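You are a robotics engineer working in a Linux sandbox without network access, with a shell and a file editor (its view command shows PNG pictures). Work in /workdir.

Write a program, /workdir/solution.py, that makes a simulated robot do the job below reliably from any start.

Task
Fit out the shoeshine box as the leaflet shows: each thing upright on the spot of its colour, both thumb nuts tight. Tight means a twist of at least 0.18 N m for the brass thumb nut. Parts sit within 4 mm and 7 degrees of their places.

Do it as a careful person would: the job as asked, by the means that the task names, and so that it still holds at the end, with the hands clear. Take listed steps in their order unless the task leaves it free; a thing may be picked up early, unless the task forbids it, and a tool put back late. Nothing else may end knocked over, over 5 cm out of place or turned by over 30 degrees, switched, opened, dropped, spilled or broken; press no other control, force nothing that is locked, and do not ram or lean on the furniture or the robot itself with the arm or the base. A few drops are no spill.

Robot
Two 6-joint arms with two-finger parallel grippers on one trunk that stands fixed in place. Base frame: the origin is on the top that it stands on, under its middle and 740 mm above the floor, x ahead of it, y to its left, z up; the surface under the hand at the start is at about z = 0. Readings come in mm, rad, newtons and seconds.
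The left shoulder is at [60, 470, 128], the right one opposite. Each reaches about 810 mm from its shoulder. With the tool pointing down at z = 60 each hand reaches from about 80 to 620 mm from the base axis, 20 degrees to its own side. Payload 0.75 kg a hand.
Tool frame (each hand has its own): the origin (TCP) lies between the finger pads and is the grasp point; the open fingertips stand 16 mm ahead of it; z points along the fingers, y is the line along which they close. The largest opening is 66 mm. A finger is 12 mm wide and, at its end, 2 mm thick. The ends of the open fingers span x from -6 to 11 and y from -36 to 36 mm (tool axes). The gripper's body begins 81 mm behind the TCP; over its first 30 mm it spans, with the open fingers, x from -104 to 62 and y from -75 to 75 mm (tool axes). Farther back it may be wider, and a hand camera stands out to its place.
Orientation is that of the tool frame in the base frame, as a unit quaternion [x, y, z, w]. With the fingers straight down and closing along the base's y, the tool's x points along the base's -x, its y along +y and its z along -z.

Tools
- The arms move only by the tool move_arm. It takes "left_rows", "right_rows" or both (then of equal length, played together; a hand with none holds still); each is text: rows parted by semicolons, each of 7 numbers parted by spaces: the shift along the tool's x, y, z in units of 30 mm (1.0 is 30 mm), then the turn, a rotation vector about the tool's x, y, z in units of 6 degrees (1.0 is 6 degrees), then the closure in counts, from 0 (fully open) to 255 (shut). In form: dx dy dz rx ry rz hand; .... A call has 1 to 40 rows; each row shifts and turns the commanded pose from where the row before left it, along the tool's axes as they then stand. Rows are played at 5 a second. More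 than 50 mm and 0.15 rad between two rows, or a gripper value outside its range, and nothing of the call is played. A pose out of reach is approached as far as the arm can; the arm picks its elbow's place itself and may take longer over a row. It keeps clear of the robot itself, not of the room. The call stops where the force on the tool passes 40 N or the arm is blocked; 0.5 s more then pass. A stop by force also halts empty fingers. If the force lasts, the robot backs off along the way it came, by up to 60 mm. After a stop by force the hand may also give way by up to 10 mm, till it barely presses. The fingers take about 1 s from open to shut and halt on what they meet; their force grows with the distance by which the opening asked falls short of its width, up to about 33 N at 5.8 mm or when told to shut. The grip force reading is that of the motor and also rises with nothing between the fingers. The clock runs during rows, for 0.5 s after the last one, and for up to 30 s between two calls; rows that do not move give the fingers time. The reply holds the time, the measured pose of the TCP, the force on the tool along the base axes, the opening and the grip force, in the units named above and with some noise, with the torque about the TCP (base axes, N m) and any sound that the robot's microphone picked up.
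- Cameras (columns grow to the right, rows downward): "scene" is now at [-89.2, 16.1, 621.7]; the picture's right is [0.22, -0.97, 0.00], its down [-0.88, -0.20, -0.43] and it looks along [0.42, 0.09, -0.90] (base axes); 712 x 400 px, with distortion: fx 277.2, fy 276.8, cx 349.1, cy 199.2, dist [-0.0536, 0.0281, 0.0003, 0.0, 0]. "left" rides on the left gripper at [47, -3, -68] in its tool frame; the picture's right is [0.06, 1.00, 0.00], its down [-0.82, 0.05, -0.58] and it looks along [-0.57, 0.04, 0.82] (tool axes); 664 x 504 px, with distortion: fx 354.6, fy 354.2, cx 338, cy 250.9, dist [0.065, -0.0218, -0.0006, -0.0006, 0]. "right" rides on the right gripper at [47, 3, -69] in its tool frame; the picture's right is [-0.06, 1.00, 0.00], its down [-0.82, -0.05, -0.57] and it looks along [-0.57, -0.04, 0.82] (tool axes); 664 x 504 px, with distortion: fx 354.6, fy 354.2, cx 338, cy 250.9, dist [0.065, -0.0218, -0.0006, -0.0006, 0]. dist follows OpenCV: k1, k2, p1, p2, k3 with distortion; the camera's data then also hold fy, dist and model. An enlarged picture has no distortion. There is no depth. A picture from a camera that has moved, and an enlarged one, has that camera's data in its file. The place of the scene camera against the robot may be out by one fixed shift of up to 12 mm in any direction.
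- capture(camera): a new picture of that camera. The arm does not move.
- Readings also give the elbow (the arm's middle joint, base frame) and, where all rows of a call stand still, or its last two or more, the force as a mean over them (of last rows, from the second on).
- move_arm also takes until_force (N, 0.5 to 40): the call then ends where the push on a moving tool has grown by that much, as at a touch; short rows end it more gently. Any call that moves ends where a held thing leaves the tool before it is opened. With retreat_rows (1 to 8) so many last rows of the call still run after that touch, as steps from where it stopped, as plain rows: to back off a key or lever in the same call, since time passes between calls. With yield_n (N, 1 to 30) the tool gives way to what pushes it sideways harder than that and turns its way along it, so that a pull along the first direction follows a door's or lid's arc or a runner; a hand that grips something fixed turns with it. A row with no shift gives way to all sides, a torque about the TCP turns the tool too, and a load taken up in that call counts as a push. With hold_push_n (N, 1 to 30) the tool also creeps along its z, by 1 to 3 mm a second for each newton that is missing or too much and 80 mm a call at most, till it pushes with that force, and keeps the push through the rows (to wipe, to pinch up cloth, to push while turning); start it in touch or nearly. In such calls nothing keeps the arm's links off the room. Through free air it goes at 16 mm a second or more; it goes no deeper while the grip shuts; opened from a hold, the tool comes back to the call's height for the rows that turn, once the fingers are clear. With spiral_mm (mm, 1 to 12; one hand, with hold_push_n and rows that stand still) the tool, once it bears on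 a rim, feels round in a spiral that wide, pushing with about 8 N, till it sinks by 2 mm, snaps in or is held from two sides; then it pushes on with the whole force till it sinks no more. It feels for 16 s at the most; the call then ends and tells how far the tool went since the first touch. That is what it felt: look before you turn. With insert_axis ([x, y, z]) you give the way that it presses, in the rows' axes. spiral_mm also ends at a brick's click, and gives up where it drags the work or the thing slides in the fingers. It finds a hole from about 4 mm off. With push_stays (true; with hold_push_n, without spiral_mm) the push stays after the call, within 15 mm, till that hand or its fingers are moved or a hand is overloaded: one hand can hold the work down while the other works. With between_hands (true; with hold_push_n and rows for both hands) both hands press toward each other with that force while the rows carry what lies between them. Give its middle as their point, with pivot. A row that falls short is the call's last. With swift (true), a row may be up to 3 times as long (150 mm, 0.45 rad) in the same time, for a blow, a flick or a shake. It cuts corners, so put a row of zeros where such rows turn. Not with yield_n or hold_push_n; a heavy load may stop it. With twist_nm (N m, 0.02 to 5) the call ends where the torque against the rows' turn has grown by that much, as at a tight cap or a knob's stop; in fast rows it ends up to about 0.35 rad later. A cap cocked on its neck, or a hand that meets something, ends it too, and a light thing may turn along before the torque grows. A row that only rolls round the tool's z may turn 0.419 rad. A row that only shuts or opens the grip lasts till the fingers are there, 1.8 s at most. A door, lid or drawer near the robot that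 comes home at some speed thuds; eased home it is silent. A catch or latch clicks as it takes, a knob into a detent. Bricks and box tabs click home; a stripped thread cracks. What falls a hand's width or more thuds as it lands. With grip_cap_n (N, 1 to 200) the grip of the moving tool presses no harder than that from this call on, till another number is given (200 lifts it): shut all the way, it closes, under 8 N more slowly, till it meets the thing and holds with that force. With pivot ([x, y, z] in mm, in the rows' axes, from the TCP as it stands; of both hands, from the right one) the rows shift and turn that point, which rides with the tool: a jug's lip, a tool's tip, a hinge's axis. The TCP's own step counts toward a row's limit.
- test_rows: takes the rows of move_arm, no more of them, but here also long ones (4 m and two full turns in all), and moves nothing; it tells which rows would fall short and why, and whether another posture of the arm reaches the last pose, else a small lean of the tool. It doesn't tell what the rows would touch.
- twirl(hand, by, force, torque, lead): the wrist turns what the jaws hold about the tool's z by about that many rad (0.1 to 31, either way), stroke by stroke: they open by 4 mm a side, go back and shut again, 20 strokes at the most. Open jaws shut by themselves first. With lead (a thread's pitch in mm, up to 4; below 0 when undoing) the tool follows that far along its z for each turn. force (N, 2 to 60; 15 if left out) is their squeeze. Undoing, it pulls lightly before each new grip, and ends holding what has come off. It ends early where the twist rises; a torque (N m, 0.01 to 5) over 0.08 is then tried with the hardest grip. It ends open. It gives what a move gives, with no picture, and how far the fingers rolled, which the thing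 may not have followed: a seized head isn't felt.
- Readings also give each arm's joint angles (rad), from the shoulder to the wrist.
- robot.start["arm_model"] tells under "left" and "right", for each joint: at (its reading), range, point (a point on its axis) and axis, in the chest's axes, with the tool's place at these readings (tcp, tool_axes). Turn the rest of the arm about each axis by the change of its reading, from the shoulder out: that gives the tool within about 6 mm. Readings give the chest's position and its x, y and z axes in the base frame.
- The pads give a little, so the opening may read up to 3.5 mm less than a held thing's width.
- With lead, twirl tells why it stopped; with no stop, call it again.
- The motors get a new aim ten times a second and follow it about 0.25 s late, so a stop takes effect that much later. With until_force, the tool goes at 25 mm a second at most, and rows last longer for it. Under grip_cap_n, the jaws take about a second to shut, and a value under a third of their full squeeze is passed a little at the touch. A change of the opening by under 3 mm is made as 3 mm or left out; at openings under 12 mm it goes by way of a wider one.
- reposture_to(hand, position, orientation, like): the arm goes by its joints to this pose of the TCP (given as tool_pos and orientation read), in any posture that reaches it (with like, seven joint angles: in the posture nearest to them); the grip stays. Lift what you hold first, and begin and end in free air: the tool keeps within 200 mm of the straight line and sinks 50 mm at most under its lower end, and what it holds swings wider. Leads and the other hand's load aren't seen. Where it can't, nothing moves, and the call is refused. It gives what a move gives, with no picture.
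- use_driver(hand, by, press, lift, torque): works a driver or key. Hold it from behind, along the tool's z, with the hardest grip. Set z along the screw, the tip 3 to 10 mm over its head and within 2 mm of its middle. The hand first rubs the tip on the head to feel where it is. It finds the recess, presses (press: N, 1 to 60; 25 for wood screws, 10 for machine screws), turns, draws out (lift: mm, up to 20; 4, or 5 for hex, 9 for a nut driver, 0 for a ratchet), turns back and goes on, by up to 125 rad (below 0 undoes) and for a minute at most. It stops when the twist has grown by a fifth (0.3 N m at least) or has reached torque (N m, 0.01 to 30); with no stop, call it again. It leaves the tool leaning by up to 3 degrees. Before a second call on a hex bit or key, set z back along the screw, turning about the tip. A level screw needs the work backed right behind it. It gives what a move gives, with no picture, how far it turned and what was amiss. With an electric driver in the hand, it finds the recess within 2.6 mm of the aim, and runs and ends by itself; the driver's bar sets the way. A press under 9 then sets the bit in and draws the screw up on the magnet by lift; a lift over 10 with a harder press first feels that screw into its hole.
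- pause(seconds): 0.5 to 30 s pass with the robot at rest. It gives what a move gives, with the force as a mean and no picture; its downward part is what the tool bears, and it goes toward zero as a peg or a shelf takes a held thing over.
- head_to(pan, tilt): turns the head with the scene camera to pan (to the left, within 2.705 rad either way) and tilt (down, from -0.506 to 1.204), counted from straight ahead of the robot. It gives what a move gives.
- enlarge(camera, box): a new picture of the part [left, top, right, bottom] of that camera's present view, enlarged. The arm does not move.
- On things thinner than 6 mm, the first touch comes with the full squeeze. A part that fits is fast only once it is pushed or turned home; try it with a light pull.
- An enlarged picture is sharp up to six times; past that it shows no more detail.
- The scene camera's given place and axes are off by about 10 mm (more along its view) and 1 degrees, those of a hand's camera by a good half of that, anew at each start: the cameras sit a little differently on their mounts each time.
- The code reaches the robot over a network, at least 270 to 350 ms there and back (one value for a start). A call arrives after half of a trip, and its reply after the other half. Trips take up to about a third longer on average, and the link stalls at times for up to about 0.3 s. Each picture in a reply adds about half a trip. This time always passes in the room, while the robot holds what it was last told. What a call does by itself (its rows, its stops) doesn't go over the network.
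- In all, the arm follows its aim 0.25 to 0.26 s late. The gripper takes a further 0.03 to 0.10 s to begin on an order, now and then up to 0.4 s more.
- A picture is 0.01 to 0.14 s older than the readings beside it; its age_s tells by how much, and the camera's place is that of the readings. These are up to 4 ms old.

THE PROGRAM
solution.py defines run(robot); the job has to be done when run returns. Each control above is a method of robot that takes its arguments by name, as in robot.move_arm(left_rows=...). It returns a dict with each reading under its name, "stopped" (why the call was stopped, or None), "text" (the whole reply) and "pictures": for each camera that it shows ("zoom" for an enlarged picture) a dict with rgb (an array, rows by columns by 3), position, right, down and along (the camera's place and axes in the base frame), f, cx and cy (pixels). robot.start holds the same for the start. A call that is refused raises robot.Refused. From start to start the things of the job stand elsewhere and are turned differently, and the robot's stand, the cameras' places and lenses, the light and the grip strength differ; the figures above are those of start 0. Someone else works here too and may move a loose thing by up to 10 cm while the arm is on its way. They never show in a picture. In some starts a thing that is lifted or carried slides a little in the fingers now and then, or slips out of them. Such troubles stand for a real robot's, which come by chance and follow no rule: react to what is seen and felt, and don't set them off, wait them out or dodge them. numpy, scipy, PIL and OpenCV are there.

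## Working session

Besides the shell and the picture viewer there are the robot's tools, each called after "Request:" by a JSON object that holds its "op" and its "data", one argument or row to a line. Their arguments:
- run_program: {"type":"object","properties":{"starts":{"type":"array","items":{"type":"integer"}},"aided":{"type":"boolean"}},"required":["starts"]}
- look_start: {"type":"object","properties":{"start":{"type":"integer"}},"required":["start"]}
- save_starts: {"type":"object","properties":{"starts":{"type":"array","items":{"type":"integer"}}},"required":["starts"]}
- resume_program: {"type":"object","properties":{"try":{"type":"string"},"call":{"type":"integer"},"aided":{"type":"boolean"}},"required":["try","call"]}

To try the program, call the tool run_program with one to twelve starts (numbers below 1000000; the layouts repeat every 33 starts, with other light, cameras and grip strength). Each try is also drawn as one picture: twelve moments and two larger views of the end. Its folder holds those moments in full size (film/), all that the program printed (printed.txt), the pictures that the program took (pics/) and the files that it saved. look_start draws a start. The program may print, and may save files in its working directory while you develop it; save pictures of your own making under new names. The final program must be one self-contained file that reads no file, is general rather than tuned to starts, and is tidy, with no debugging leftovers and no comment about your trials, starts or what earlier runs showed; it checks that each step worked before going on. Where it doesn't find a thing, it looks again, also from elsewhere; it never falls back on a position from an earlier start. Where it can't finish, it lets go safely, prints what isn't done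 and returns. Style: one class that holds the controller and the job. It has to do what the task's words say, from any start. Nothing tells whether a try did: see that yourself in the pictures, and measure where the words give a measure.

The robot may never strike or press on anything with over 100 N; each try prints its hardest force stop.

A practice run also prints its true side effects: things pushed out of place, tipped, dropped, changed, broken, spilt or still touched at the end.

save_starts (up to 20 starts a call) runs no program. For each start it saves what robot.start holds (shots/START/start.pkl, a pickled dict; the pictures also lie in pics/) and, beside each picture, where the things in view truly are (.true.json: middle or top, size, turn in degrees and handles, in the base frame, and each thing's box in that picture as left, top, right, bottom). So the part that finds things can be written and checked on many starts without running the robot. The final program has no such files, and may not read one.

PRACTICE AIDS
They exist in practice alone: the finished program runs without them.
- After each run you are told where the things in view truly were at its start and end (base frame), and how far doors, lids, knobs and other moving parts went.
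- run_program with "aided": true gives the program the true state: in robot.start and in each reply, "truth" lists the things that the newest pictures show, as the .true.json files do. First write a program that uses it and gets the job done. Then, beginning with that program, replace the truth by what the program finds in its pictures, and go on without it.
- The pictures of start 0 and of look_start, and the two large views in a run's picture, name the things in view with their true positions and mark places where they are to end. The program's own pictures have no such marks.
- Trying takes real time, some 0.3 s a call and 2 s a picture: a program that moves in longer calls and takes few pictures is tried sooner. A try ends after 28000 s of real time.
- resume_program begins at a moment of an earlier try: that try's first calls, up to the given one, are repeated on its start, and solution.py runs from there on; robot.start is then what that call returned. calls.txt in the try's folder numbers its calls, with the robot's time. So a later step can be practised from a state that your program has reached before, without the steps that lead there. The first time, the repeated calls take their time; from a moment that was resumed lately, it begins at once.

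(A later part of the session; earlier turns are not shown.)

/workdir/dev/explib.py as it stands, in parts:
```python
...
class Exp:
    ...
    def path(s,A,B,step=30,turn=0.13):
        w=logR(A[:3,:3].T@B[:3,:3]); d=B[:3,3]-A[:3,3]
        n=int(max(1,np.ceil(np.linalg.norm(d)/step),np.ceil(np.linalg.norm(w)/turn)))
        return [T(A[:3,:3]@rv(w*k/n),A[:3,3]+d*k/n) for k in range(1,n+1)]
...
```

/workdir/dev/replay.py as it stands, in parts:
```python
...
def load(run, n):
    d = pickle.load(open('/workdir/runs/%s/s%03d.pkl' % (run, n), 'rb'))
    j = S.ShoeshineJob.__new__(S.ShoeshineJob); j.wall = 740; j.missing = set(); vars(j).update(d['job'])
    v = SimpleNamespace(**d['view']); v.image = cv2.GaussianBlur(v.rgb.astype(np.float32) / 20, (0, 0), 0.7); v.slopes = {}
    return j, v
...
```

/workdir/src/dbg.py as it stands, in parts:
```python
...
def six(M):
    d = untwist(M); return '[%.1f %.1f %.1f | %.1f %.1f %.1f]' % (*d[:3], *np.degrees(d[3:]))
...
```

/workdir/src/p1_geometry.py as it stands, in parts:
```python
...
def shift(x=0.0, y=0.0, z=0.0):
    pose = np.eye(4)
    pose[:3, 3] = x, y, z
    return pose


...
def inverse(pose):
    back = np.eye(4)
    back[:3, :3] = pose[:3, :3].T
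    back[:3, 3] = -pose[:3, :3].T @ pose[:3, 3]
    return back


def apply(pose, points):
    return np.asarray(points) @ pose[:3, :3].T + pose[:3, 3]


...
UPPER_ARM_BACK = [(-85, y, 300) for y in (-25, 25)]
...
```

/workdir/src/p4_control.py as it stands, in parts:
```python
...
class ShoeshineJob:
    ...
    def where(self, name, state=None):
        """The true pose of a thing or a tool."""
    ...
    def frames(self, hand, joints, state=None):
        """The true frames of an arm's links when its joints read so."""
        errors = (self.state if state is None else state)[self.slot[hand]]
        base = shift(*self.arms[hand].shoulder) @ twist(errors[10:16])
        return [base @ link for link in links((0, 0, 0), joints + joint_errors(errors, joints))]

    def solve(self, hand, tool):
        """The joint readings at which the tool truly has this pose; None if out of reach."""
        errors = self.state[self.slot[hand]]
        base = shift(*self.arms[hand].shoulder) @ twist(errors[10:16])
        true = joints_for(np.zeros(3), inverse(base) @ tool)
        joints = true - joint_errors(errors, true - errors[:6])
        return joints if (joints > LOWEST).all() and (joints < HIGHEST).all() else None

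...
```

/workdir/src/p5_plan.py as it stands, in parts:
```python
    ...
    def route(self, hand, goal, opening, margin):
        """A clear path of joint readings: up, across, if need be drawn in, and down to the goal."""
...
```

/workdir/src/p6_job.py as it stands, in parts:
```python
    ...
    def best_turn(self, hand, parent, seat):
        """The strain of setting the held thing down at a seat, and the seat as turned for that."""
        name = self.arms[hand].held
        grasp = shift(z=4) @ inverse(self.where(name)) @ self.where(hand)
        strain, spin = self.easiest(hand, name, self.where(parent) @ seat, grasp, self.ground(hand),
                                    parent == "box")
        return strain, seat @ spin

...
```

Request:
{"op": "run_program", "data": {
  "starts": [14,6],
  "aided": true
}}

```text
start 14: the program ran to its end; ended at 369 s after 148 calls; force stops 0; side effects: none; picture: runs/030_start14/film.png
truly, at the start (base frame, mm): shoeshine box middle [325.0, -41.0, 74.0], turned -91.0 degrees; long divider middle [373.0, 230.0, 34.0], turned -85.0 degrees; short divider middle [303.0, 223.0, 34.0], turned -85.0 degrees; short divider middle [338.0, 226.0, 34.0], turned -85.0 degrees; blue cleaner bottle middle [428.0, -263.0, 48.0], turned -124.0 degrees; white whitener bottle middle [345.0, -318.0, 48.0], turned -86.0 degrees; yellow dauber brush middle [541.0, -367.0, 39.0], turned 124.0 degrees; black cream jar middle [148.0, -319.0, 28.0], turned -175.0 degrees; red cream jar middle [328.0, -406.0, 28.0], turned -36.0 degrees; green cream jar middle [280.0, -248.0, 28.0], turned -18.0 degrees; bridge bar middle [214.0, -30.0, 12.0], turned -90.0 degrees; green footrest middle [488.0, 289.0,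 11.0], turned -57.0 degrees; brass thumb nut middle [179.0, -453.0, 8.0], turned 38.0 degrees; brass thumb nut middle [152.0, -29.0, 8.0], turned -83.0 degrees; wooden divider holder middle [338.0, 226.0, 13.0], turned -85.0 degrees; leaflet middle [617.0, -30.0, 133.0], turned -90.0 degrees
truly, at the end (base frame, mm): shoeshine box middle [325.0, -41.0, 74.0], turned -91.0 degrees; long divider middle [373.0, 230.0, 34.0], turned -85.0 degrees; short divider middle [303.0, 223.0, 34.0], turned -85.0 degrees; short divider middle [338.0, 226.0, 34.0], turned -85.0 degrees; blue cleaner bottle middle [428.0, -263.0, 48.0], turned -124.0 degrees; white whitener bottle middle [345.0, -318.0, 48.0], turned -86.0 degrees; yellow dauber brush middle [541.0, -367.0, 39.0], turned 124.0 degrees; black cream jar middle [148.0, -319.0, 28.0], turned -175.0 degrees; red cream jar middle [328.0, -406.0, 28.0], turned -36.0 degrees; green cream jar middle [280.0, -248.0, 28.0], turned -18.0 degrees; bridge bar middle [326.0, -40.0, 134.0], turned -91.0 degrees; green footrest middle [326.0, -41.0, 145.0], turned -91.0 degrees; brass thumb nut middle [179.0, -453.0, 8.0], turned 38.0 degrees; brass thumb nut middle [154.0, -29.0, 8.0], turned -84.0 degrees; wooden divider holder middle [338.0, 226.0, 13.0], turned -85.0 degrees
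the left hand has no clear way

start 6: the program ran to its end; ended at 299 s after 124 calls; force stops 0; side effects: none; picture: runs/030_start6/film.png
truly, at the start (base frame, mm): shoeshine box middle [334.0, 5.0, 74.0], turned -89.0 degrees; long divider middle [266.0, 336.0, 34.0], turned -87.0 degrees; short divider middle [196.0, 332.0, 34.0], turned -87.0 degrees; short divider middle [231.0, 334.0, 34.0], turned -87.0 degrees; blue cleaner bottle middle [444.0, -421.0, 48.0], turned -174.0 degrees; white whitener bottle middle [354.0, -335.0, 48.0], turned -121.0 degrees; yellow dauber brush middle [150.0, -214.0, 39.0], turned -95.0 degrees; black cream jar middle [300.0, -243.0, 28.0], turned -111.0 degrees; red cream jar middle [482.0, -279.0, 28.0], turned 180.0 degrees; green cream jar middle [427.0, -205.0, 28.0], turned 71.0 degrees; bridge bar middle [218.0, 33.0, 12.0], turned -91.0 degrees; green footrest middle [36.0, 219.0, 11.0], turned -63.0 degrees; brass thumb nut middle [476.0, -62.0, 8.0], turned 17.0 degrees; brass thumb nut middle [156.0, -87.0, 8.0], turned 180.0 degrees; leaflet middle [612.0, 74.0, 133.0], turned -90.0 degrees; wooden divider holder middle [231.0, 334.0, 13.0], turned -87.0 degrees
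truly, at the end (base frame, mm): shoeshine box middle [334.0, 5.0, 74.0], turned -89.0 degrees; long divider middle [266.0, 336.0, 34.0], turned -87.0 degrees; short divider middle [196.0, 332.0, 34.0], turned -87.0 degrees; short divider middle [231.0, 334.0, 34.0], turned -87.0 degrees; blue cleaner bottle middle [444.0, -421.0, 48.0], turned -174.0 degrees; white whitener bottle middle [354.0, -335.0, 48.0], turned -121.0 degrees; yellow dauber brush middle [150.0, -214.0, 39.0], turned -95.0 degrees; black cream jar middle [300.0, -243.0, 28.0], turned -111.0 degrees; red cream jar middle [482.0, -279.0, 28.0], turned 180.0 degrees; green cream jar middle [427.0, -205.0, 28.0], turned 71.0 degrees; bridge bar middle [334.0, 5.0, 134.0], turned -89.0 degrees; green footrest middle [334.0, 5.0, 145.0], turned -89.0 degrees; brass thumb nut middle [476.0, -62.0, 8.0], turned 17.0 degrees; brass thumb nut middle [156.0, -87.0, 8.0], turned 180.0 degrees; wooden divider holder middle [231.0, 334.0, 13.0], turned -87.0 degrees
the bar is not where it was
```

```bash
cd /workdir; cut -c1-200 runs/030_start14/log.txt | head -150
```

```text
   4 scene seeks box: 0.88@340,-44 0.34@232,-284 0.31@416,-292 0.30@308,-48
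   5 scene sees box: True  0.95 n1273 s1.9 [-0.4 -17.7 20.1 | -0.3 0.1 -0.3]  OFF 5.8 -3.0 -0.5 yaw 0.7
   5 scene seeks leaflet: 0.86@520,-36 0.73@608,-20 0.59@564,-28 0.57@640,-12 0.56@520,148
   7 scene sees leaflet: True  0.87 n240 s3.3 [-4.8 -6.7 0.4 | 0.4 0.3 -0.4]  
   7 scene seeks holder: 0.64@340,228 0.48@308,228 0.46@340,256 0.45@308,216 0.44@344,204
   8 scene sees holder: True  0.92 n703 s1.5   OFF 1.5 -0.6 0.0 yaw 0.9
   8 scene seeks bar: 0.89@216,-28 0.64@220,-60 0.64@216,8 0.56@216,44 0.56@220,-100
   9 scene sees bar: True  1.00 n342 s1.6 [-4.8 -1.1 0.4 | 0.0 0.0 -2.5]  OFF 4.2 -1.4 -0.5 yaw 0.8
   9 scene seeks footrest: 0.93@488,292 0.73@492,296 0.55@464,324 0.53@508,264 0.46@544,248
   10 scene sees footrest: True  0.98 n356 s2.0 [0.0 0.4 0.2 | 0.0 0.0 -4.9]  OFF -1.7 6.6 -0.2 yaw 1.5
   10 scene seeks blue bottle: 0.67@436,-256 0.55@-56,588 0.41@404,-248 0.38@-56,552
   12 scene sees blue bottle: True  0.72 n117 s0.7   OFF 8.4 4.9 -0.6
   12 scene seeks green jar: 0.99@288,-248
   13 scene sees green jar: True  0.90 n88 s1.8 [0.9 0.9 -0.2 | -0.2 -0.1 -0.0]  OFF 8.5 1.1 -0.2
   13 scene seeks red jar: 0.99@336,-400
   14 scene sees red jar: True  0.75 n79 s1.6 [2.8 -3.5 -0.1 | -0.0 0.1 -0.0]  OFF 11.1 2.5 -0.2
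   14 scene seeks black jar: 0.92@156,-316 0.61@340,-308 0.55@-28,564 0.49@32,-668 0.48@24,-624
   15 scene sees black jar: True  0.85 n87 s1.7 [2.8 -5.3 -0.3 | -0.1 -0.0 -0.0]  OFF 10.5 -2.4 -0.2
   15 scene seeks brush: 0.86@548,-356 0.48@512,-336 0.40@144,-28 0.40@172,-412 0.38@580,-376
   16 scene sees brush: True  0.98 n66 s1.5 [4.5 -4.4 -0.3 | 0.1 0.0 0.0]  OFF 11.6 6.1 -1.5
   16 scene seeks white bottle: 0.74@360,-316 0.48@328,-312 0.44@396,672 0.43@164,700 0.42@244,668
   17 scene sees white bottle: True  0.82 n119 s1.8 [-5.8 0.6 0.1 | 0.1 0.1 -0.0]  OFF 9.5 2.6 -0.6
   17 scene seeks nut 1: 0.75@192,-452 0.43@156,-28 0.35@616,-400
   18 scene sees nut 1: True  1.00 n57 s0.9   OFF 12.7 -1.7 0.0
   18 scene seeks nut 2: 0.43@156,-28 0.33@616,-400
   20 scene sees nut 2: True  0.91 n65 s0.8   OFF 4.1 -1.5 0.0
walls 736
   22 right sees right fingers: True  1.00 n83 s1.3   
   22 right sees box: True  0.92 n696 s3.1 [0.5 12.5 3.3 | 4.3 -1.2 -0.3]  OFF -8.9 6.8 -0.5 yaw 1.0
   24 right sees right fingers: True  1.00 n89 s0.2   
   24 right sees box: True  0.92 n632 s1.1   OFF -8.2 5.8 -0.5 yaw 1.1
   26 right sees right fingers: True  0.98 n83 s0.2   
   26 right sees box: True  0.94 n692 s1.1   OFF -8.5 6.1 -0.5 yaw 1.1
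   28 right sees right fingers: True  0.99 n85 s0.4   
   28 right sees box: True  0.99 n591 s2.2 [-0.2 0.5 0.7 | 0.1 -0.1 0.0]  OFF -10.5 8.0 -0.5 yaw 1.3
   30 right sees right fingers: True  0.93 n85 s0.4   
   30 right sees box: True  0.92 n582 s1.2   OFF -10.6 7.8 -0.5 yaw 1.3
   32 right sees right fingers: True  0.96 n87 s0.2   
   32 right sees box: True  0.96 n585 s2.3 [0.3 -0.1 -0.7 | 0.2 -0.1 -0.0]  OFF -11.2 8.5 -0.5 yaw 1.4
   35 left sees left fingers: True  0.99 n109 s3.2 [2.7 3.4 -12.1 | 1.2 0.2 -0.3]  
   35 left sees box: True  0.89 n705 s1.6 [11.1 22.2 5.7 | 1.6 -0.7 0.6]  OFF -9.1 6.3 -0.5 yaw 1.1
   37 left sees left fingers: True  1.00 n104 s1.3   
   37 left sees box: True  0.98 n698 s2.4 [1.6 0.6 6.0 | 0.6 -0.2 0.5]  OFF -4.5 3.6 -0.5 yaw 0.6
   39 left sees left fingers: True  0.92 n114 s0.8   
   39 left sees box: True  0.86 n713 s1.3   OFF -3.3 2.8 -0.5 yaw 0.5
   41 left sees left fingers: True  0.96 n111 s0.6   
   41 left sees box: True  0.84 n613 s2.3 [0.6 -1.1 -0.9 | -0.0 0.0 -0.1]  OFF -3.1 2.1 -0.5 yaw 0.5
   43 left sees left fingers: True  1.00 n109 s0.5   
   43 left sees box: True  0.90 n641 s1.5 [0.4 -0.5 0.1 | -0.1 -0.1 -0.0]  OFF -3.1 2.3 -0.5 yaw 0.5
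== 45 t110 PLAN bar left cost 5.1 direct False grasp [132.1 0.0 17.8 | -0.0 -154.2 -0.0]
   48 left sees bar: True  0.93 n165 s3.9 [-0.4 -0.1 1.4 | 0.2 0.0 -0.0] // 0.93 n165 s3.9 [-0.4 -0.1 1.4 | 0.2 0.0 -0.0]  OFF -3.0 1.5 -0.4 yaw 0.4
   50 left sees bar: True  1.00 n81 s1.9 [-0.3 -0.5 1.5 | -0.0 0.0 0.0]  OFF -2.6 1.5 -0.1 yaw 0.4
  51 align 0.3/0.4(2)
  56 lower True 0.3/28.4(2) 1.4/16.6(3) 1.1/7.1(2) 1.3/1.9(1) 1.5/1.6(2) 1.8/0.5(2) f [0.2, 0.3, 1.9]
  57 opening 0.0 -> 31.4 force 32.8
   59 left sees bar: True  0.89 n74 s0.7  // 0.90 n75 s0.5 [-0.5 0.1 0.4 | -0.4 1.1 0.1] // 0.90 n75 s0.4 [-0.5 0.0 0.4 | -0.5 1.1 0.1]  OFF -2.7 1.2 -0.6 yaw 0.5
  in hand [121.1 0.1 6.7 | 0.3 24.9 -0.1] opening 31.4
TROUBLE 59 the left hand has no clear way
RECOVER 59
62 move_arm STOP stopped in row 29 (left hand): the arm was blocked (upper arm on something outside); the commanded pose is now the measured one the left upper arm leant on something, up to 42 N / har
66 move_arm STOP stopped in row 4 (left hand): the arm was blocked (upper arm on something outside); the commanded pose is now the measured one the left upper arm leant on something, up to 47 N / hard
  66 lower False 0.0/251.3(-3) 4.1/243.5(2) 4.7/226.1(3) 5.4/210.3(3) f [-0.4, 0.4, -1.8]
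  67 opening 40.0 -> 40.3 force 0.0
   71 scene seeks bar: 0.89@120,120 0.71@120,152 0.66@116,88 0.61@124,184 0.58@116,56
   72 scene sees bar: True  1.00 n355 s1.0   OFF -4.6 1.0 -0.5 yaw 0.5
== 72 t174 PLAN bar right cost 0.5 direct True grasp [-1.9 0.0 20.8 | 0.0 160.5 0.0]
   74 right sees bar: True  0.91 n140 s2.2 [-0.5 0.6 1.3 | 0.1 -0.0 -0.1]  OFF -5.2 0.2 -0.4 yaw 0.4
   76 right sees bar: True  0.99 n180 s1.5   OFF -5.0 0.1 -0.7 yaw 0.4
  78 align 2.9/-3.4(1) 0.8/-0.3(0)
  82 lower True 0.8/27.7(0) 2.2/17.7(2) 0.8/6.4(3) 0.6/2.2(1) 1.3/-1.4(1) f [-0.3, -0.3, 0.8]
  83 opening 0.0 -> 31.1 force 33.5
   85 right sees bar: True  1.00 n255 s2.2 [1.0 -1.3 -0.7 | 0.2 -1.5 0.0]  OFF -4.5 0.4 -1.4 yaw 0.3
  in hand [-1.5 -0.2 2.3 | -0.5 -17.9 0.1] opening 31.1
   87 right sees bar: True  0.98 n248 s0.6   OFF -4.3 1.4 -0.7 yaw 0.4
  in hand [-1.9 -0.1 2.3 | -0.4 -18.0 0.1] opening 31.1
   87 right sees box: True  0.96 n201 s1.6 [-0.0 -0.1 -0.5 | -0.0 -0.0 -0.0]  OFF -3.3 1.8 -0.7 yaw 0.5
   88 scene sees box: True  0.92 n1132 s1.0   OFF -3.3 1.7 -0.7 yaw 0.5
   88 scene sees bar: True  0.92 n292 s3.6 [0.4 -0.5 0.4 | 0.7 0.1 0.0]  OFF -3.2 1.6 -0.0 yaw 0.3
  94 align 2.2/1.3(0) 0.9/5.7(1) 0.7/6.4(2) 1.3/3.0(0) 1.4/1.6(1) 1.1/0.6(1)
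   95 right sees bar: True  0.99 n238 s0.6   OFF -3.7 1.9 0.7 yaw 0.2
  in hand [-2.2 -0.2 2.2 | -0.9 -18.1 0.1] opening 31.1
   95 right sees box: True  0.95 n217 s0.7   OFF -3.5 1.5 -0.7 yaw 0.4
   96 scene sees box: True  0.93 n1140 s0.9   OFF -3.6 1.6 -0.7 yaw 0.4
   96 scene sees bar: True  0.99 n317 s1.2   OFF -3.7 2.0 0.6 yaw 0.2
  98 shuffle 0.7/-0.3 f [-0.1, -0.1, 1.1]
   99 right sees bar: True  0.97 n232 s0.4   OFF -3.9 2.0 0.1 yaw 0.5
  in hand [-2.2 -0.1 2.2 | -0.7 -18.1 0.1] opening 31.1
   99 right sees box: True  0.87 n256 s0.7  // 0.87 n256 s0.6 [0.0 -0.1 -0.1 | -0.0 -0.0 -0.1]  OFF -3.5 1.5 -0.7 yaw 0.4
   100 scene sees box: True  0.94 n1043 s0.5   OFF -3.5 1.5 -0.7 yaw 0.4
   100 scene sees bar: True  0.95 n314 s6.0 [-0.2 0.3 -0.8 | -0.0 -0.1 0.0] // 0.94 n313 s0.7 [-0.3 0.0 -1.3 | -0.3 -0.0 0.1]  OFF -4.0 1.7 -0.1 yaw 0.6
  101 shuffle 1.4/1.7 f [-0.1, -1.1, 2.6]
  103 lower True 1.4/3.7(3) 0.8/0.6(1) 1.4/-0.5(3) f [0.2, -0.9, 3.2]
  104 opening 40.0 -> 40.9 force 0.1
   107 right sees bar: True  0.91 n208 s0.6   OFF -3.4 1.8 -0.7 yaw 0.8
DONE bar [-1.3 0.2 0.0 | -0.6 0.2 -179.6]
== 108 t264 PLAN footrest left cost 1.3 direct True grasp [-15.9 0.0 21.8 | 0.0 160.5 0.0]
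   111 left sees footrest: True  0.90 n291 s0.5   OFF -4.5 2.5 -0.2 yaw 0.8
   113 left sees footrest: True  0.92 n443 s0.9   OFF -4.7 2.6 -0.3 yaw 0.8
  116 align 3.9/1.3(1) 1.2/-3.5(1) 0.5/-2.5(0)
  120 lower True 0.5/23.1(0) 1.6/14.8(2) 1.3/5.9(2) 0.5/0.8(3) 1.9/-3.6(1) f [-2.4, 1.7, 1.4]
  121 opening 0.0 -> 42.8 force 32.7
   123 left sees footrest: True  0.92 n548 s1.9 [1.3 1.1 0.4 | 0.0 -0.8 0.5]  OFF -5.4 2.2 0.1 yaw 0.7
  in hand [-16.4 -2.9 2.0 | -0.6 -18.6 -1.0] opening 42.6
   125 left sees footrest: True  0.59 n540 s5.8 [-0.0 1.1 0.4 | -0.1 0.3 0.9] // 0.94 n552 s4.0 [0.9 0.4 -0.0 | -0.2 0.1 2.4] // 0.94 n552 s1.4 [0.9 0.4 -0.0 | -0.2 0.1 2.4]  OFF -4.1 2.3 -0.8 yaw 0.0
  in hand [-17.4 -2.7 2.0 | -0.8 -18.8 -3.3] opening 42.6
   125 left sees box: True  0.94 n65 s0.6   OFF -3.7 1.7 -0.7 yaw 0.4
   126 scene sees box: True  0.95 n868 s0.3   OFF -3.6 1.7 -0.7 yaw 0.4
   126 scene sees footrest: True  0.92 n269 s2.8 [0.1 0.2 1.0 | 0.1 -0.0 -0.0]  OFF -4.0 2.5 0.2 yaw 0.0
  131 align 0.4/-4.5(2) 1.0/-7.5(2) 1.5/-3.6(0) 1.3/-1.8(-1) 0.9/-1.7(1)
   132 left sees footrest: True  0.95 n552 s0.4   OFF -4.5 2.2 -0.1 yaw 0.5
  in hand [-17.4 -2.7 1.9 | -0.8 -18.8 -3.4] opening 42.6
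   132 left sees box: True  0.97 n68 s0.6   OFF -3.8 1.8 -0.7 yaw 0.4
   133 scene sees box: True  0.95 n913 s0.6   OFF -3.8 1.9 -0.7 yaw 0.5
   133 scene sees footrest: True  0.99 n336 s0.6   OFF -4.5 2.2 -0.1 yaw 0.5
  135 shuffle 1.3/1.8 f [2.6, -4.4, 0.8]
   136 left sees footrest: True  0.95 n551 s0.2   OFF -4.5 2.7 0.2 yaw 0.4
  in hand [-17.4 -2.7 1.9 | -0.8 -18.9 -3.4] opening 42.6
   136 left sees box: True  0.95 n85 s1.0   OFF -3.9 2.0 -0.7 yaw 0.4
   137 scene sees box: True  0.93 n954 s0.9   OFF -3.9 2.1 -0.7 yaw 0.4
   137 scene sees footrest: True  0.98 n340 s1.4   OFF -4.6 2.6 0.3 yaw 0.3
  138 shuffle 1.0/0.9 f [0.1, 0.4, -0.9]
  142 lower True 1.0/2.9(-1) 1.2/1.6(1) 1.2/1.1(2) 1.1/0.9(6) 1.2/1.0(9) f [1.9, -3.5, 8.9]
  143 opening 51.0 -> 52.4 force 0.1
   146 left sees footrest: True  0.93 n286 s1.1   OFF -4.6 2.6 0.3 yaw 0.5
DONE footrest [-0.3 0.5 0.7 | 0.5 0.1 0.1]
RECOVER 146
VERDICT t368 long div 275.2/6!!, short div 1 226.1/84!!, short div 2 228.3/84!!, brush 306.8!!, white 277.1!!, blue 307.9!!, green 129.5!!, red 367.8!!, black 385.5!!, bar 1.4/0, nut 1 347.0!!, nut 2 
```

```bash
cd /workdir; cut -c1-200 runs/030_start6/log.txt | sed -n '/PLAN/,$p' | head -70
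```

```text
== 42 t106 PLAN bar left cost 3.7 direct False grasp [121.1 -0.0 20.0 | -179.4 0.0 15.3]
   44 left sees bar: True  0.78 n159 s4.0 [1.3 0.9 1.5 | 0.1 0.1 -0.0] // 0.78 n158 s4.1 [1.6 0.9 1.6 | 0.1 0.2 -0.0]  OFF 1.3 2.9 -0.4 yaw 0.4
   46 left sees bar: False  0.09 n225 s0.3  // 0.09 n221 s0.3 [-1.2 -0.0 0.1 | -0.0 0.0 -0.2]  OFF 62.3 -77.1 -0.4 yaw 2.4
TROUBLE 46 the bar is not where it was
RECOVER 46
  47 opening 51.0 -> 52.0 force 0.1
  49 opening 66.0 -> 66.0 force 0.1
   51 scene seeks bar: 0.92@160,116 0.72@156,84 0.68@160,148 0.58@160,180 0.50@156,48
   52 scene sees bar: True  1.00 n361 s0.7   OFF 1.6 0.5 -0.5 yaw 0.8
== 52 t130 PLAN bar left cost 0.3 direct True grasp [14.1 -0.0 20.0 | -179.4 0.0 15.3]
   54 left sees bar: True  0.92 n159 s3.4 [3.4 0.9 1.4 | 0.1 0.0 0.0]  OFF 1.0 4.3 -0.4 yaw 0.8
   56 left sees bar: True  0.98 n196 s1.6 [0.8 0.2 -0.6 | 0.0 0.0 -0.0]  OFF 0.8 5.1 -0.7 yaw 0.8
  58 align 5.0/4.5(3) 1.1/1.3(3)
  62 lower True 1.1/29.3(3) 0.6/16.8(3) 0.8/7.9(3) 1.6/1.9(3) 0.9/-1.1(2) f [0.2, -0.4, 2.2]
  63 opening 0.0 -> 31.0 force 28.6
   65 left sees bar: True  0.97 n266 s1.8 [-1.0 -0.5 -1.4 | 0.1 0.8 -0.2]  OFF 0.8 4.2 -1.6 yaw 0.6
  in hand [15.6 -0.1 4.3 | -14.5 -0.3 -179.2] opening 31.0
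   67 left sees bar: True  0.96 n264 s1.1   OFF 2.0 6.2 -1.0 yaw 0.1
  in hand [15.6 -0.1 4.6 | -14.2 -0.2 -179.3] opening 31.0
   67 left sees box: True  0.97 n185 s1.2   OFF 1.6 3.5 -0.7 yaw 0.4
   68 scene sees box: True  0.97 n1112 s1.2   OFF 1.7 3.4 -0.7 yaw 0.4
   68 scene sees bar: True  0.93 n311 s6.0 [-2.5 -0.7 0.3 | 0.6 -0.5 -0.1] // 0.93 n308 s2.3 [-2.7 -0.9 0.0 | 0.8 -0.6 0.1]  OFF 3.0 3.6 -0.5 yaw 0.2
  72 align 0.9/-1.2(2) 1.3/0.4(1) 1.1/4.7(0) 0.6/1.3(3)
   73 left sees bar: True  0.95 n259 s2.5 [0.5 0.7 -0.0 | -0.1 0.3 -0.1]  OFF 1.4 4.1 0.4 yaw 0.4
  in hand [17.8 -0.0 4.4 | -14.8 -1.1 -179.2] opening 31.0
   73 left sees box: True  0.94 n222 s0.7   OFF 1.5 3.5 -0.8 yaw 0.4
   74 scene sees box: True  0.95 n1133 s0.8   OFF 1.5 3.6 -0.8 yaw 0.4
   74 scene sees bar: True  0.98 n296 s1.9 [-0.3 -0.2 0.0 | -0.2 -0.1 -0.1]  OFF 1.3 3.9 0.5 yaw 0.4
  76 shuffle 1.3/3.4 f [3.0, -4.8, 1.4]
   77 left sees bar: True  0.92 n264 s1.3   OFF 1.7 4.2 0.1 yaw 0.7
  in hand [17.7 -0.1 4.5 | -14.8 -0.6 -179.2] opening 31.0
   77 left sees box: True  0.95 n250 s0.4   OFF 1.3 3.7 -0.8 yaw 0.4
   78 scene sees box: True  0.94 n1051 s0.7   OFF 1.3 3.7 -0.8 yaw 0.4
   78 scene sees bar: True  0.96 n319 s2.0 [-0.3 -0.1 0.1 | -0.0 -0.1 -0.1]  OFF 1.6 4.0 0.2 yaw 0.7
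  79 shuffle 0.9/5.1 f [2.4, -3.8, 1.4]
  84 lower True 0.9/7.1(1) 0.4/3.8(1) 0.3/2.1(3) 0.6/0.9(9) 0.8/0.9(10) 0.8/1.0(13) f [1.9, -1.0, 12.9]
  85 opening 40.0 -> 40.0 force 0.1
   88 left sees bar: True  0.93 n227 s1.9 [0.7 -0.4 -1.2 | 1.3 -1.4 0.1]  OFF 2.1 3.9 -1.0 yaw 0.5
DONE bar [0.0 0.6 -0.2 | 0.2 -0.7 -180.0]
== 89 t215 PLAN footrest left cost 0.9 direct True grasp [-13.1 0.0 21.0 | 0.0 170.3 0.0]
   91 left sees footrest: True  0.92 n270 s1.2   OFF 0.6 1.1 -0.2 yaw 0.8
   93 left sees footrest: True  0.98 n268 s2.1 [-0.6 0.1 -0.7 | 0.0 0.1 -0.0]  OFF 0.4 1.4 -0.6 yaw 0.8
  94 align 0.5/0.5(2)
  98 lower True 0.5/26.1(2) 1.2/14.7(3) 1.4/6.0(3) 1.1/2.0(3) 0.5/0.7(2) f [-0.6, 0.0, 2.2]
  99 opening 0.0 -> 43.4 force 27.8
   101 left sees footrest: True  0.94 n554 s4.1 [0.5 3.1 -0.5 | 0.1 0.0 -0.0] // 0.94 n554 s3.4 [0.5 3.1 -0.6 | 0.1 0.0 -0.0] // 0.94 n554 s2.4 [0.5 3.1 -0.6 | 0.1 0.0 -0.0]  OFF 0.3 2.1 -1.3 yaw 0.6
  in hand [-14.3 -3.1 5.1 | 0.0 -9.7 0.0] opening 43.4
   104 left sees footrest: True  0.93 n549 s0.5   OFF 1.8 4.0 0.6 yaw 0.4
  in hand [-14.3 -3.2 5.1 | 0.0 -9.7 -0.1] opening 43.4
   104 left sees box: True  0.89 n109 s0.7  // 0.90 n109 s0.3 [-0.1 -0.1 0.0 | 0.0 -0.0 -0.1]  OFF 1.1 3.8 -0.8 yaw 0.4
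   105 scene sees box: True  0.97 n788 s0.7   OFF 1.1 3.8 -0.8 yaw 0.4
   105 scene sees footrest: True  0.94 n338 s1.3   OFF 1.9 4.0 0.5 yaw 0.4
  107 align 0.4/-7.3(2) 0.5/-0.4(1)
   108 left sees footrest: True  0.92 n546 s0.7   OFF 1.9 3.4 0.1 yaw 0.6
  in hand [-14.3 -3.2 5.1 | -0.0 -9.7 -0.2] opening 43.4
   108 left sees box: True  0.95 n135 s0.6   OFF 1.4 3.6 -0.8 yaw 0.4
   109 scene sees box: True  0.96 n898 s0.7   OFF 1.4 3.6 -0.8 yaw 0.4
   109 scene sees footrest: True  0.95 n360 s1.3   OFF 1.8 3.4 0.0 yaw 0.6
  111 shuffle 0.9/1.0 f [2.8, -3.4, -0.9]
   112 left sees footrest: True  0.92 n545 s0.6   OFF 1.6 3.4 0.4 yaw 0.8
  in hand [-14.3 -3.1 5.1 | -0.1 -9.7 -0.3] opening 43.4
   112 left sees box: True  0.94 n165 s0.9   OFF 1.1 3.5 -0.8 yaw 0.4
   113 scene sees box: True  0.95 n955 s0.5   OFF 1.2 3.5 -0.8 yaw 0.4
   113 scene sees footrest: True  0.96 n361 s1.1   OFF 1.6 3.4 0.4 yaw 0.8
  114 shuffle 1.1/2.5 f [2.5, -4.4, 0.3]
  118 lower True 1.1/4.5(0) 0.8/3.0(2) 0.6/1.1(2) 0.7/1.0(5) 0.9/1.1(8) f [4.2, -5.0, 7.5]
  119 opening 51.0 -> 52.2 force 0.1
   122 left sees footrest: True  0.94 n276 s1.1   OFF 1.7 3.6 0.1 yaw 0.8
DONE footrest [0.2 0.3 0.6 | 0.3 0.1 0.4]
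RECOVER 122
```

```bash
cd /workdir; grep "^62 \|^66 " runs/030_start14/log.txt; sed -n 58,70p runs/030_start14/calls.txt | cut -c1-300; ls runs/030_start14/film runs/030_start14/*.jpg | head -60 | tr '\n' ' '
```

```text
62 move_arm STOP stopped in row 29 (left hand): the arm was blocked (upper arm on something outside); the commanded pose is now the measured one the left upper arm leant on something, up to 42 N / hardest press of base, trunk or arm so far: 42 N / stops so far: 1 / stopped in row 29 (left hand): the arm was blocked (upper arm on something outside); the commanded pose is now the measured one
66 move_arm STOP stopped in row 4 (left hand): the arm was blocked (upper arm on something outside); the commanded pose is now the measured one the left upper arm leant on something, up to 47 N / hardest press of base, trunk or arm so far: 47 N / stops so far: 2 / stopped in row 4 (left hand): the arm was blocked (upper arm on something outside); the commanded pose is now the measured one
58 142.1 s move_arm
59 142.4 s capture
60 145.1 s move_arm
61 145.5 s capture
62 156.2 s move_arm
63 157.9 s move_arm
64 159.7 s move_arm
65 161.4 s move_arm
66 163.3 s move_arm
67 164.5 s move_arm
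68 165.9 s move_arm
69 167.1 s reposture_to
70 174.3 s move_arm
runs/030_start14/v004_scene.jpg runs/030_start14/v005_scene.jpg runs/030_start14/v006_scene.jpg runs/030_start14/v007_scene.jpg runs/030_start14/v008_scene.jpg runs/030_start14/v009_scene.jpg runs/030_start14/v010_scene.jpg runs/030_start14/v011_scene.jpg runs/030_start14/v012_scene.jpg runs/030_start14/v013_scene.jpg runs/030_start14/v014_scene.jpg runs/030_start14/v015_scene.jpg runs/030_start14/v016_scene.jpg runs/030_start14/v017_scene.jpg runs/030_start14/v018_scene.jpg runs/030_start14/v019_scene.jpg runs/030_start14/v020_scene.jpg runs/030_start14/v022_right.jpg runs/030_start14/v024_right.jpg runs/030_start14/v026_right.jpg runs/030_start14/v028_right.jpg runs/030_start14/v030_right.jpg runs/030_start14/v032_right.jpg runs/030_start14/v035_left.jpg runs/030_start14/v037_left.jpg runs/030_start14/v039_left.jpg runs/030_start14/v041_left.jpg runs/030_start14/v043_left.jpg runs/030_start14/v045_scene.jpg runs/030_start14/v048_left.jpg runs/030_start14/v050_left.jpg runs/030_start14/v059_left.jpg runs/030_start14/v061_scene.jpg runs/030_start14/v071_scene.jpg runs/030_start14/v072_scene.jpg runs/030_start14/v074_right.jpg runs/030_start14/v076_right.jpg runs/030_start14/v085_right.jpg runs/030_start14/v087_right.jpg runs/030_start14/v088_scene.jpg runs/030_start14/v095_right.jpg runs/030_start14/v096_scene.jpg runs/030_start14/v099_right.jpg runs/030_start14/v100_scene.jpg runs/030_start14/v107_right.jpg runs/030_start14/v108_scene.jpg runs/030_start14/v111_left.jpg runs/030_start14/v113_left.jpg runs/030_start14/v123_left.jpg runs/030_start14/v125_left.jpg runs/030_start14/v126_scene.jpg runs/030_start14/v132_left.jpg runs/030_start14/v133_scene.jpg runs/030_start14/v136_left.jpg runs/030_start14/v137_scene.jpg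 runs/030_start14/v146_left.jpg runs/030_start14/v148_scene.jpg  runs/030_start14/film: 00_0s.png 
```

View /workdir/runs/030_start14/film.png

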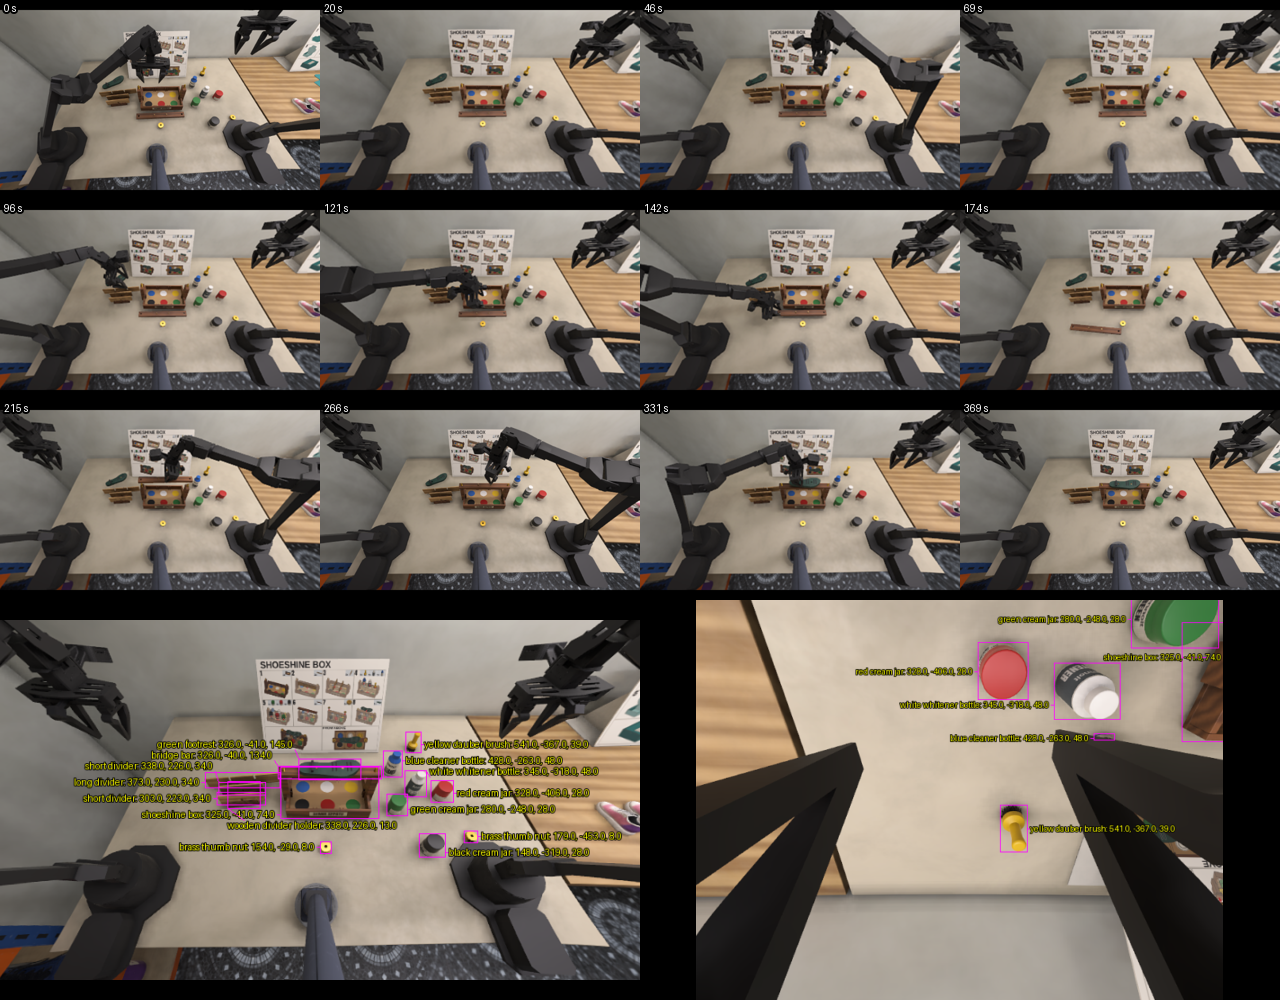

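```bash
cd /workdir; cat > tmp/r1.py <<'EOF'
import sys; sys.path.insert(0,'/workdir/dev')
from replay import *
j,v=load('030_start14',61); hand='left'; name='bar'
print(j.arms[hand].joints, six(j.where(hand)))
stops=sorted(j.stops(name), key=lambda stop: j.best_turn(hand,*stop)[0])
for st in stops: print(six(st[1]), j.best_turn(hand,*st)[0])
parent,seat=stops[0]; strain,seat=j.best_turn(hand,parent,seat)
tool=shift(z=49)@seat@inverse(j.where(name))@j.where(hand); goal=j.solve(hand,tool); print(goal)
for m in (40,26,14,8):
    p=j.route(hand,goal,31,m)
    if p: break
print(m)
for k,q in enumerate(p):
    u,f,t=j.frames(hand,q); print(k,q.round(2),'elbow',f[:3,3].round(),'back',apply(u,UPPER_ARM_BACK).round().tolist(),'tool',t[:3,3].round())
EOF
python tmp/r1.py; ls runs/030_start14; cat runs/030_start14/printed.txt
```

```text
[-1.09  0.25  1.94 -0.33  0.61 -2.44] [204.6 111.8 65.4 | 114.8 -113.3 21.9]
[110.0 160.0 0.0 | 0.0 0.0 0.0] 0.39598926307635157
[170.0 180.0 0.0 | 0.0 0.0 91.7] 0.4163842066613894
[110.0 220.0 0.0 | 0.0 0.0 45.8] 0.49750910913619756
[450.0 0.0 0.0 | 0.0 0.0 91.7] 0.5418985359975655
[110.0 80.0 0.0 | 0.0 0.0 137.5] 0.5564949108338759
[210.0 -60.0 0.0 | 0.0 0.0 91.7] inf
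[-2.06  0.33  1.82  0.44  1.2   0.86]
8
calls.txt
film
film.png
log.txt
pics
printed.txt
s004.pkl
s005.pkl
s006.pkl
s007.pkl
s008.pkl
s009.pkl
s010.pkl
s011.pkl
s012.pkl
s013.pkl
s014.pkl
s015.pkl
s016.pkl
s017.pkl
s018.pkl
s019.pkl
s020.pkl
s022.pkl
s024.pkl
s026.pkl
s028.pkl
s030.pkl
s032.pkl
s035.pkl
s037.pkl
s039.pkl
s041.pkl
s043.pkl
s045.pkl
s048.pkl
s050.pkl
s059.pkl
s061.pkl
s071.pkl
s072.pkl
s074.pkl
s076.pkl
s085.pkl
s087.pkl
s088.pkl
s095.pkl
s096.pkl
s099.pkl
s100.pkl
s107.pkl
s108.pkl
s111.pkl
s113.pkl
s123.pkl
s125.pkl
s126.pkl
s132.pkl
s133.pkl
s136.pkl
s137.pkl
s146.pkl
s148.pkl
solution.py
v004_scene.jpg
v005_scene.jpg
v006_scene.jpg
v007_scene.jpg
v008_scene.jpg
v009_scene.jpg
v010_scene.jpg
v011_scene.jpg
v012_scene.jpg
v013_scene.jpg
v014_scene.jpg
v015_scene.jpg
v016_scene.jpg
v017_scene.jpg
v018_scene.jpg
v019_scene.jpg
v020_scene.jpg
v022_right.jpg
v024_right.jpg
v026_right.jpg
v028_right.jpg
v030_right.jpg
v032_right.jpg
v035_left.jpg
v037_left.jpg
v039_left.jpg
v041_left.jpg
v043_left.jpg
v045_scene.jpg
v048_left.jpg
v050_left.jpg
v059_left.jpg
v061_scene.jpg
v071_scene.jpg
v072_scene.jpg
v074_right.jpg
v076_right.jpg
v085_right.jpg
v087_right.jpg
v088_scene.jpg
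v095_right.jpg
v096_scene.jpg
v099_right.jpg
v100_scene.jpg
v107_right.jpg
v108_scene.jpg
v111_left.jpg
v113_left.jpg
v123_left.jpg
v125_left.jpg
v126_scene.jpg
v132_left.jpg
v133_scene.jpg
v136_left.jpg
v137_scene.jpg
v146_left.jpg
v148_scene.jpg
the left hand has no clear wayTraceback (most recent call last):
  File "/workdir/tmp/r1.py", line 13, in <module>
    for k,q in enumerate(p):
               ~~~~~~~~~^^^
TypeError: 'NoneType' object is not iterable
```

```bash
cd /workdir; cat > tmp/r1.py <<'EOF'
import sys; sys.path.insert(0,'/workdir/dev')
from replay import *
j,v=load('030_start14',61); hand='left'; name='bar'
stops=sorted(j.stops(name), key=lambda stop: j.best_turn(hand,*stop)[0])
for parent,seat in stops[:2]:
    strain,seat=j.best_turn(hand,parent,seat)
    tool=shift(z=49)@seat@inverse(j.where(name))@j.where(hand); goal=j.solve(hand,tool); print(goal)
    for m in (40,26,14,8):
        p=j.route(hand,goal,31,m)
        if p: break
    print(m, p is not None)
    for k,q in enumerate(p or []):
        u,f,t=j.frames(hand,q)
        if k%3==1: print(k,q.round(2),'elbow',f[:3,3].round(),'back',apply(u,UPPER_ARM_BACK).round().tolist(),'tool',t[:3,3].round())
EOF
python tmp/r1.py
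```

```text
[-2.06  0.33  1.82  0.44  1.2   0.86]
8 False
[-1.35  0.85  0.98  0.12  1.71  0.16]
8 True
1 [-1.09  0.18  1.88 -0.28  0.74 -2.51] elbow [ 82. 423. 428.] back [[20.0, 485.0, 438.0], [64.0, 509.0, 438.0]] tool [205. 112. 104.]
4 [-1.09  0.1   1.76 -0.23  0.93 -2.58] elbow [ 72. 443. 432.] back [[9.0, 506.0, 435.0], [53.0, 529.0, 435.0]] tool [205. 112. 162.]
7 [-1.09  0.07  1.6  -0.2   1.11 -2.64] elbow [ 66. 452. 433.] back [[4.0, 515.0, 433.0], [48.0, 539.0, 433.0]] tool [205. 112. 219.]
10 [-1.09  0.06  1.41 -0.19  1.3  -2.68] elbow [ 66. 453. 433.] back [[4.0, 516.0, 433.0], [47.0, 539.0, 433.0]] tool [205. 112. 277.]
13 [-1.08  0.09  1.26 -0.18  1.43 -2.71] elbow [ 69. 447. 432.] back [[6.0, 510.0, 434.0], [50.0, 534.0, 434.0]] tool [205. 112. 315.]
16 [-1.08 -0.03  1.38 -0.18  1.43 -2.71] elbow [ 52. 479. 433.] back [[-11.0, 542.0, 425.0], [33.0, 566.0, 425.0]] tool [187. 144. 316.]
19 [-1.08 -0.15  1.5  -0.18  1.43 -2.71] elbow [ 34. 511. 430.] back [[-27.0, 572.0, 411.0], [16.0, 596.0, 412.0]] tool [170. 176. 313.]
22 [-1.08 -0.27  1.62 -0.18  1.43 -2.71] elbow [ 17. 543. 422.] back [[-43.0, 602.0, 394.0], [1.0, 625.0, 394.0]] tool [152. 208. 306.]
25 [-1.08 -0.39  1.74 -0.18  1.43 -2.71] elbow [  1. 573. 411.] back [[-58.0, 629.0, 373.0], [-14.0, 653.0, 373.0]] tool [136. 238. 294.]
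28 [-1.08 -0.51  1.86 -0.18  1.43 -2.71] elbow [-15. 602. 395.] back [[-71.0, 653.0, 348.0], [-27.0, 677.0, 349.0]] tool [120. 267. 278.]
31 [-1.11 -0.46  1.79 -0.15  1.5  -2.39] elbow [ -5. 592. 402.] back [[-60.0, 647.0, 359.0], [-16.0, 669.0, 360.0]] tool [121. 266. 284.]
34 [-1.14 -0.41  1.73 -0.11  1.57 -2.07] elbow [  5. 581. 409.] back [[-50.0, 639.0, 370.0], [-5.0, 660.0, 370.0]] tool [122. 265. 291.]
37 [-1.17 -0.36  1.66 -0.08  1.64 -1.74] elbow [ 14. 569. 415.] back [[-40.0, 630.0, 379.0], [6.0, 650.0, 380.0]] tool [123. 263. 298.]
40 [-1.2  -0.31  1.6  -0.04  1.71 -1.42] elbow [ 22. 556. 420.] back [[-30.0, 621.0, 389.0], [16.0, 639.0, 389.0]] tool [124. 261. 305.]
43 [-1.23 -0.26  1.53 -0.01  1.78 -1.1 ] elbow [ 30. 543. 424.] back [[-21.0, 610.0, 397.0], [26.0, 627.0, 397.0]] tool [125. 259. 312.]
46 [-1.26 -0.21  1.46  0.03  1.85 -0.78] elbow [ 37. 529. 427.] back [[-13.0, 599.0, 405.0], [35.0, 615.0, 405.0]] tool [126. 257. 319.]
49 [-1.29 -0.15  1.4   0.06  1.92 -0.45] elbow [ 43. 515. 430.] back [[-5.0, 587.0, 412.0], [43.0, 602.0, 412.0]] tool [127. 254. 326.]
52 [-1.32 -0.1   1.33  0.1   2.   -0.13] elbow [ 48. 500. 432.] back [[2.0, 575.0, 418.0], [51.0, 588.0, 418.0]] tool [127. 250. 333.]
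55 [-1.35 -0.05  1.27  0.13  2.07  0.19] elbow [ 52. 485. 433.] back [[9.0, 561.0, 423.0], [57.0, 573.0, 424.0]] tool [126. 247. 340.]
58 [-1.35  0.07  1.15  0.13  2.07  0.19] elbow [ 61. 449. 432.] back [[17.0, 526.0, 433.0], [66.0, 538.0, 433.0]] tool [134. 211. 339.]
61 [-1.35  0.19  1.03  0.13  2.07  0.19] elbow [ 69. 414. 427.] back [[25.0, 490.0, 438.0], [74.0, 502.0, 438.0]] tool [143. 176. 334.]
64 [-1.35  0.31  0.91  0.13  2.07  0.19] elbow [ 77. 379. 418.] back [[34.0, 454.0, 439.0], [83.0, 465.0, 439.0]] tool [151. 141. 325.]
67 [-1.35  0.43  0.79  0.13  2.07  0.19] elbow [ 85. 346. 405.] back [[42.0, 418.0, 435.0], [91.0, 429.0, 435.0]] tool [159. 108. 312.]
70 [-1.35  0.55  0.67  0.13  2.07  0.19] elbow [ 93. 315. 387.] back [[51.0, 382.0, 427.0], [99.0, 394.0, 427.0]] tool [166.  77. 294.]
73 [-1.35  0.62  0.67  0.13  2.07  0.19] elbow [ 97. 297. 374.] back [[56.0, 361.0, 420.0], [105.0, 373.0, 420.0]] tool [169.  66. 264.]
76 [-1.35  0.73  0.67  0.13  2.07  0.19] elbow [103. 271. 353.] back [[63.0, 330.0, 406.0], [112.0, 342.0, 406.0]] tool [172.  54. 216.]
79 [-1.35  0.8   0.74  0.13  2.    0.18] elbow [107. 257. 338.] back [[67.0, 312.0, 396.0], [116.0, 324.0, 396.0]] tool [174.  49. 165.]
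82 [-1.35  0.82  0.9   0.12  1.82  0.17] elbow [107. 253. 335.] back [[68.0, 308.0, 393.0], [117.0, 319.0, 393.0]] tool [174.  49. 107.]
```

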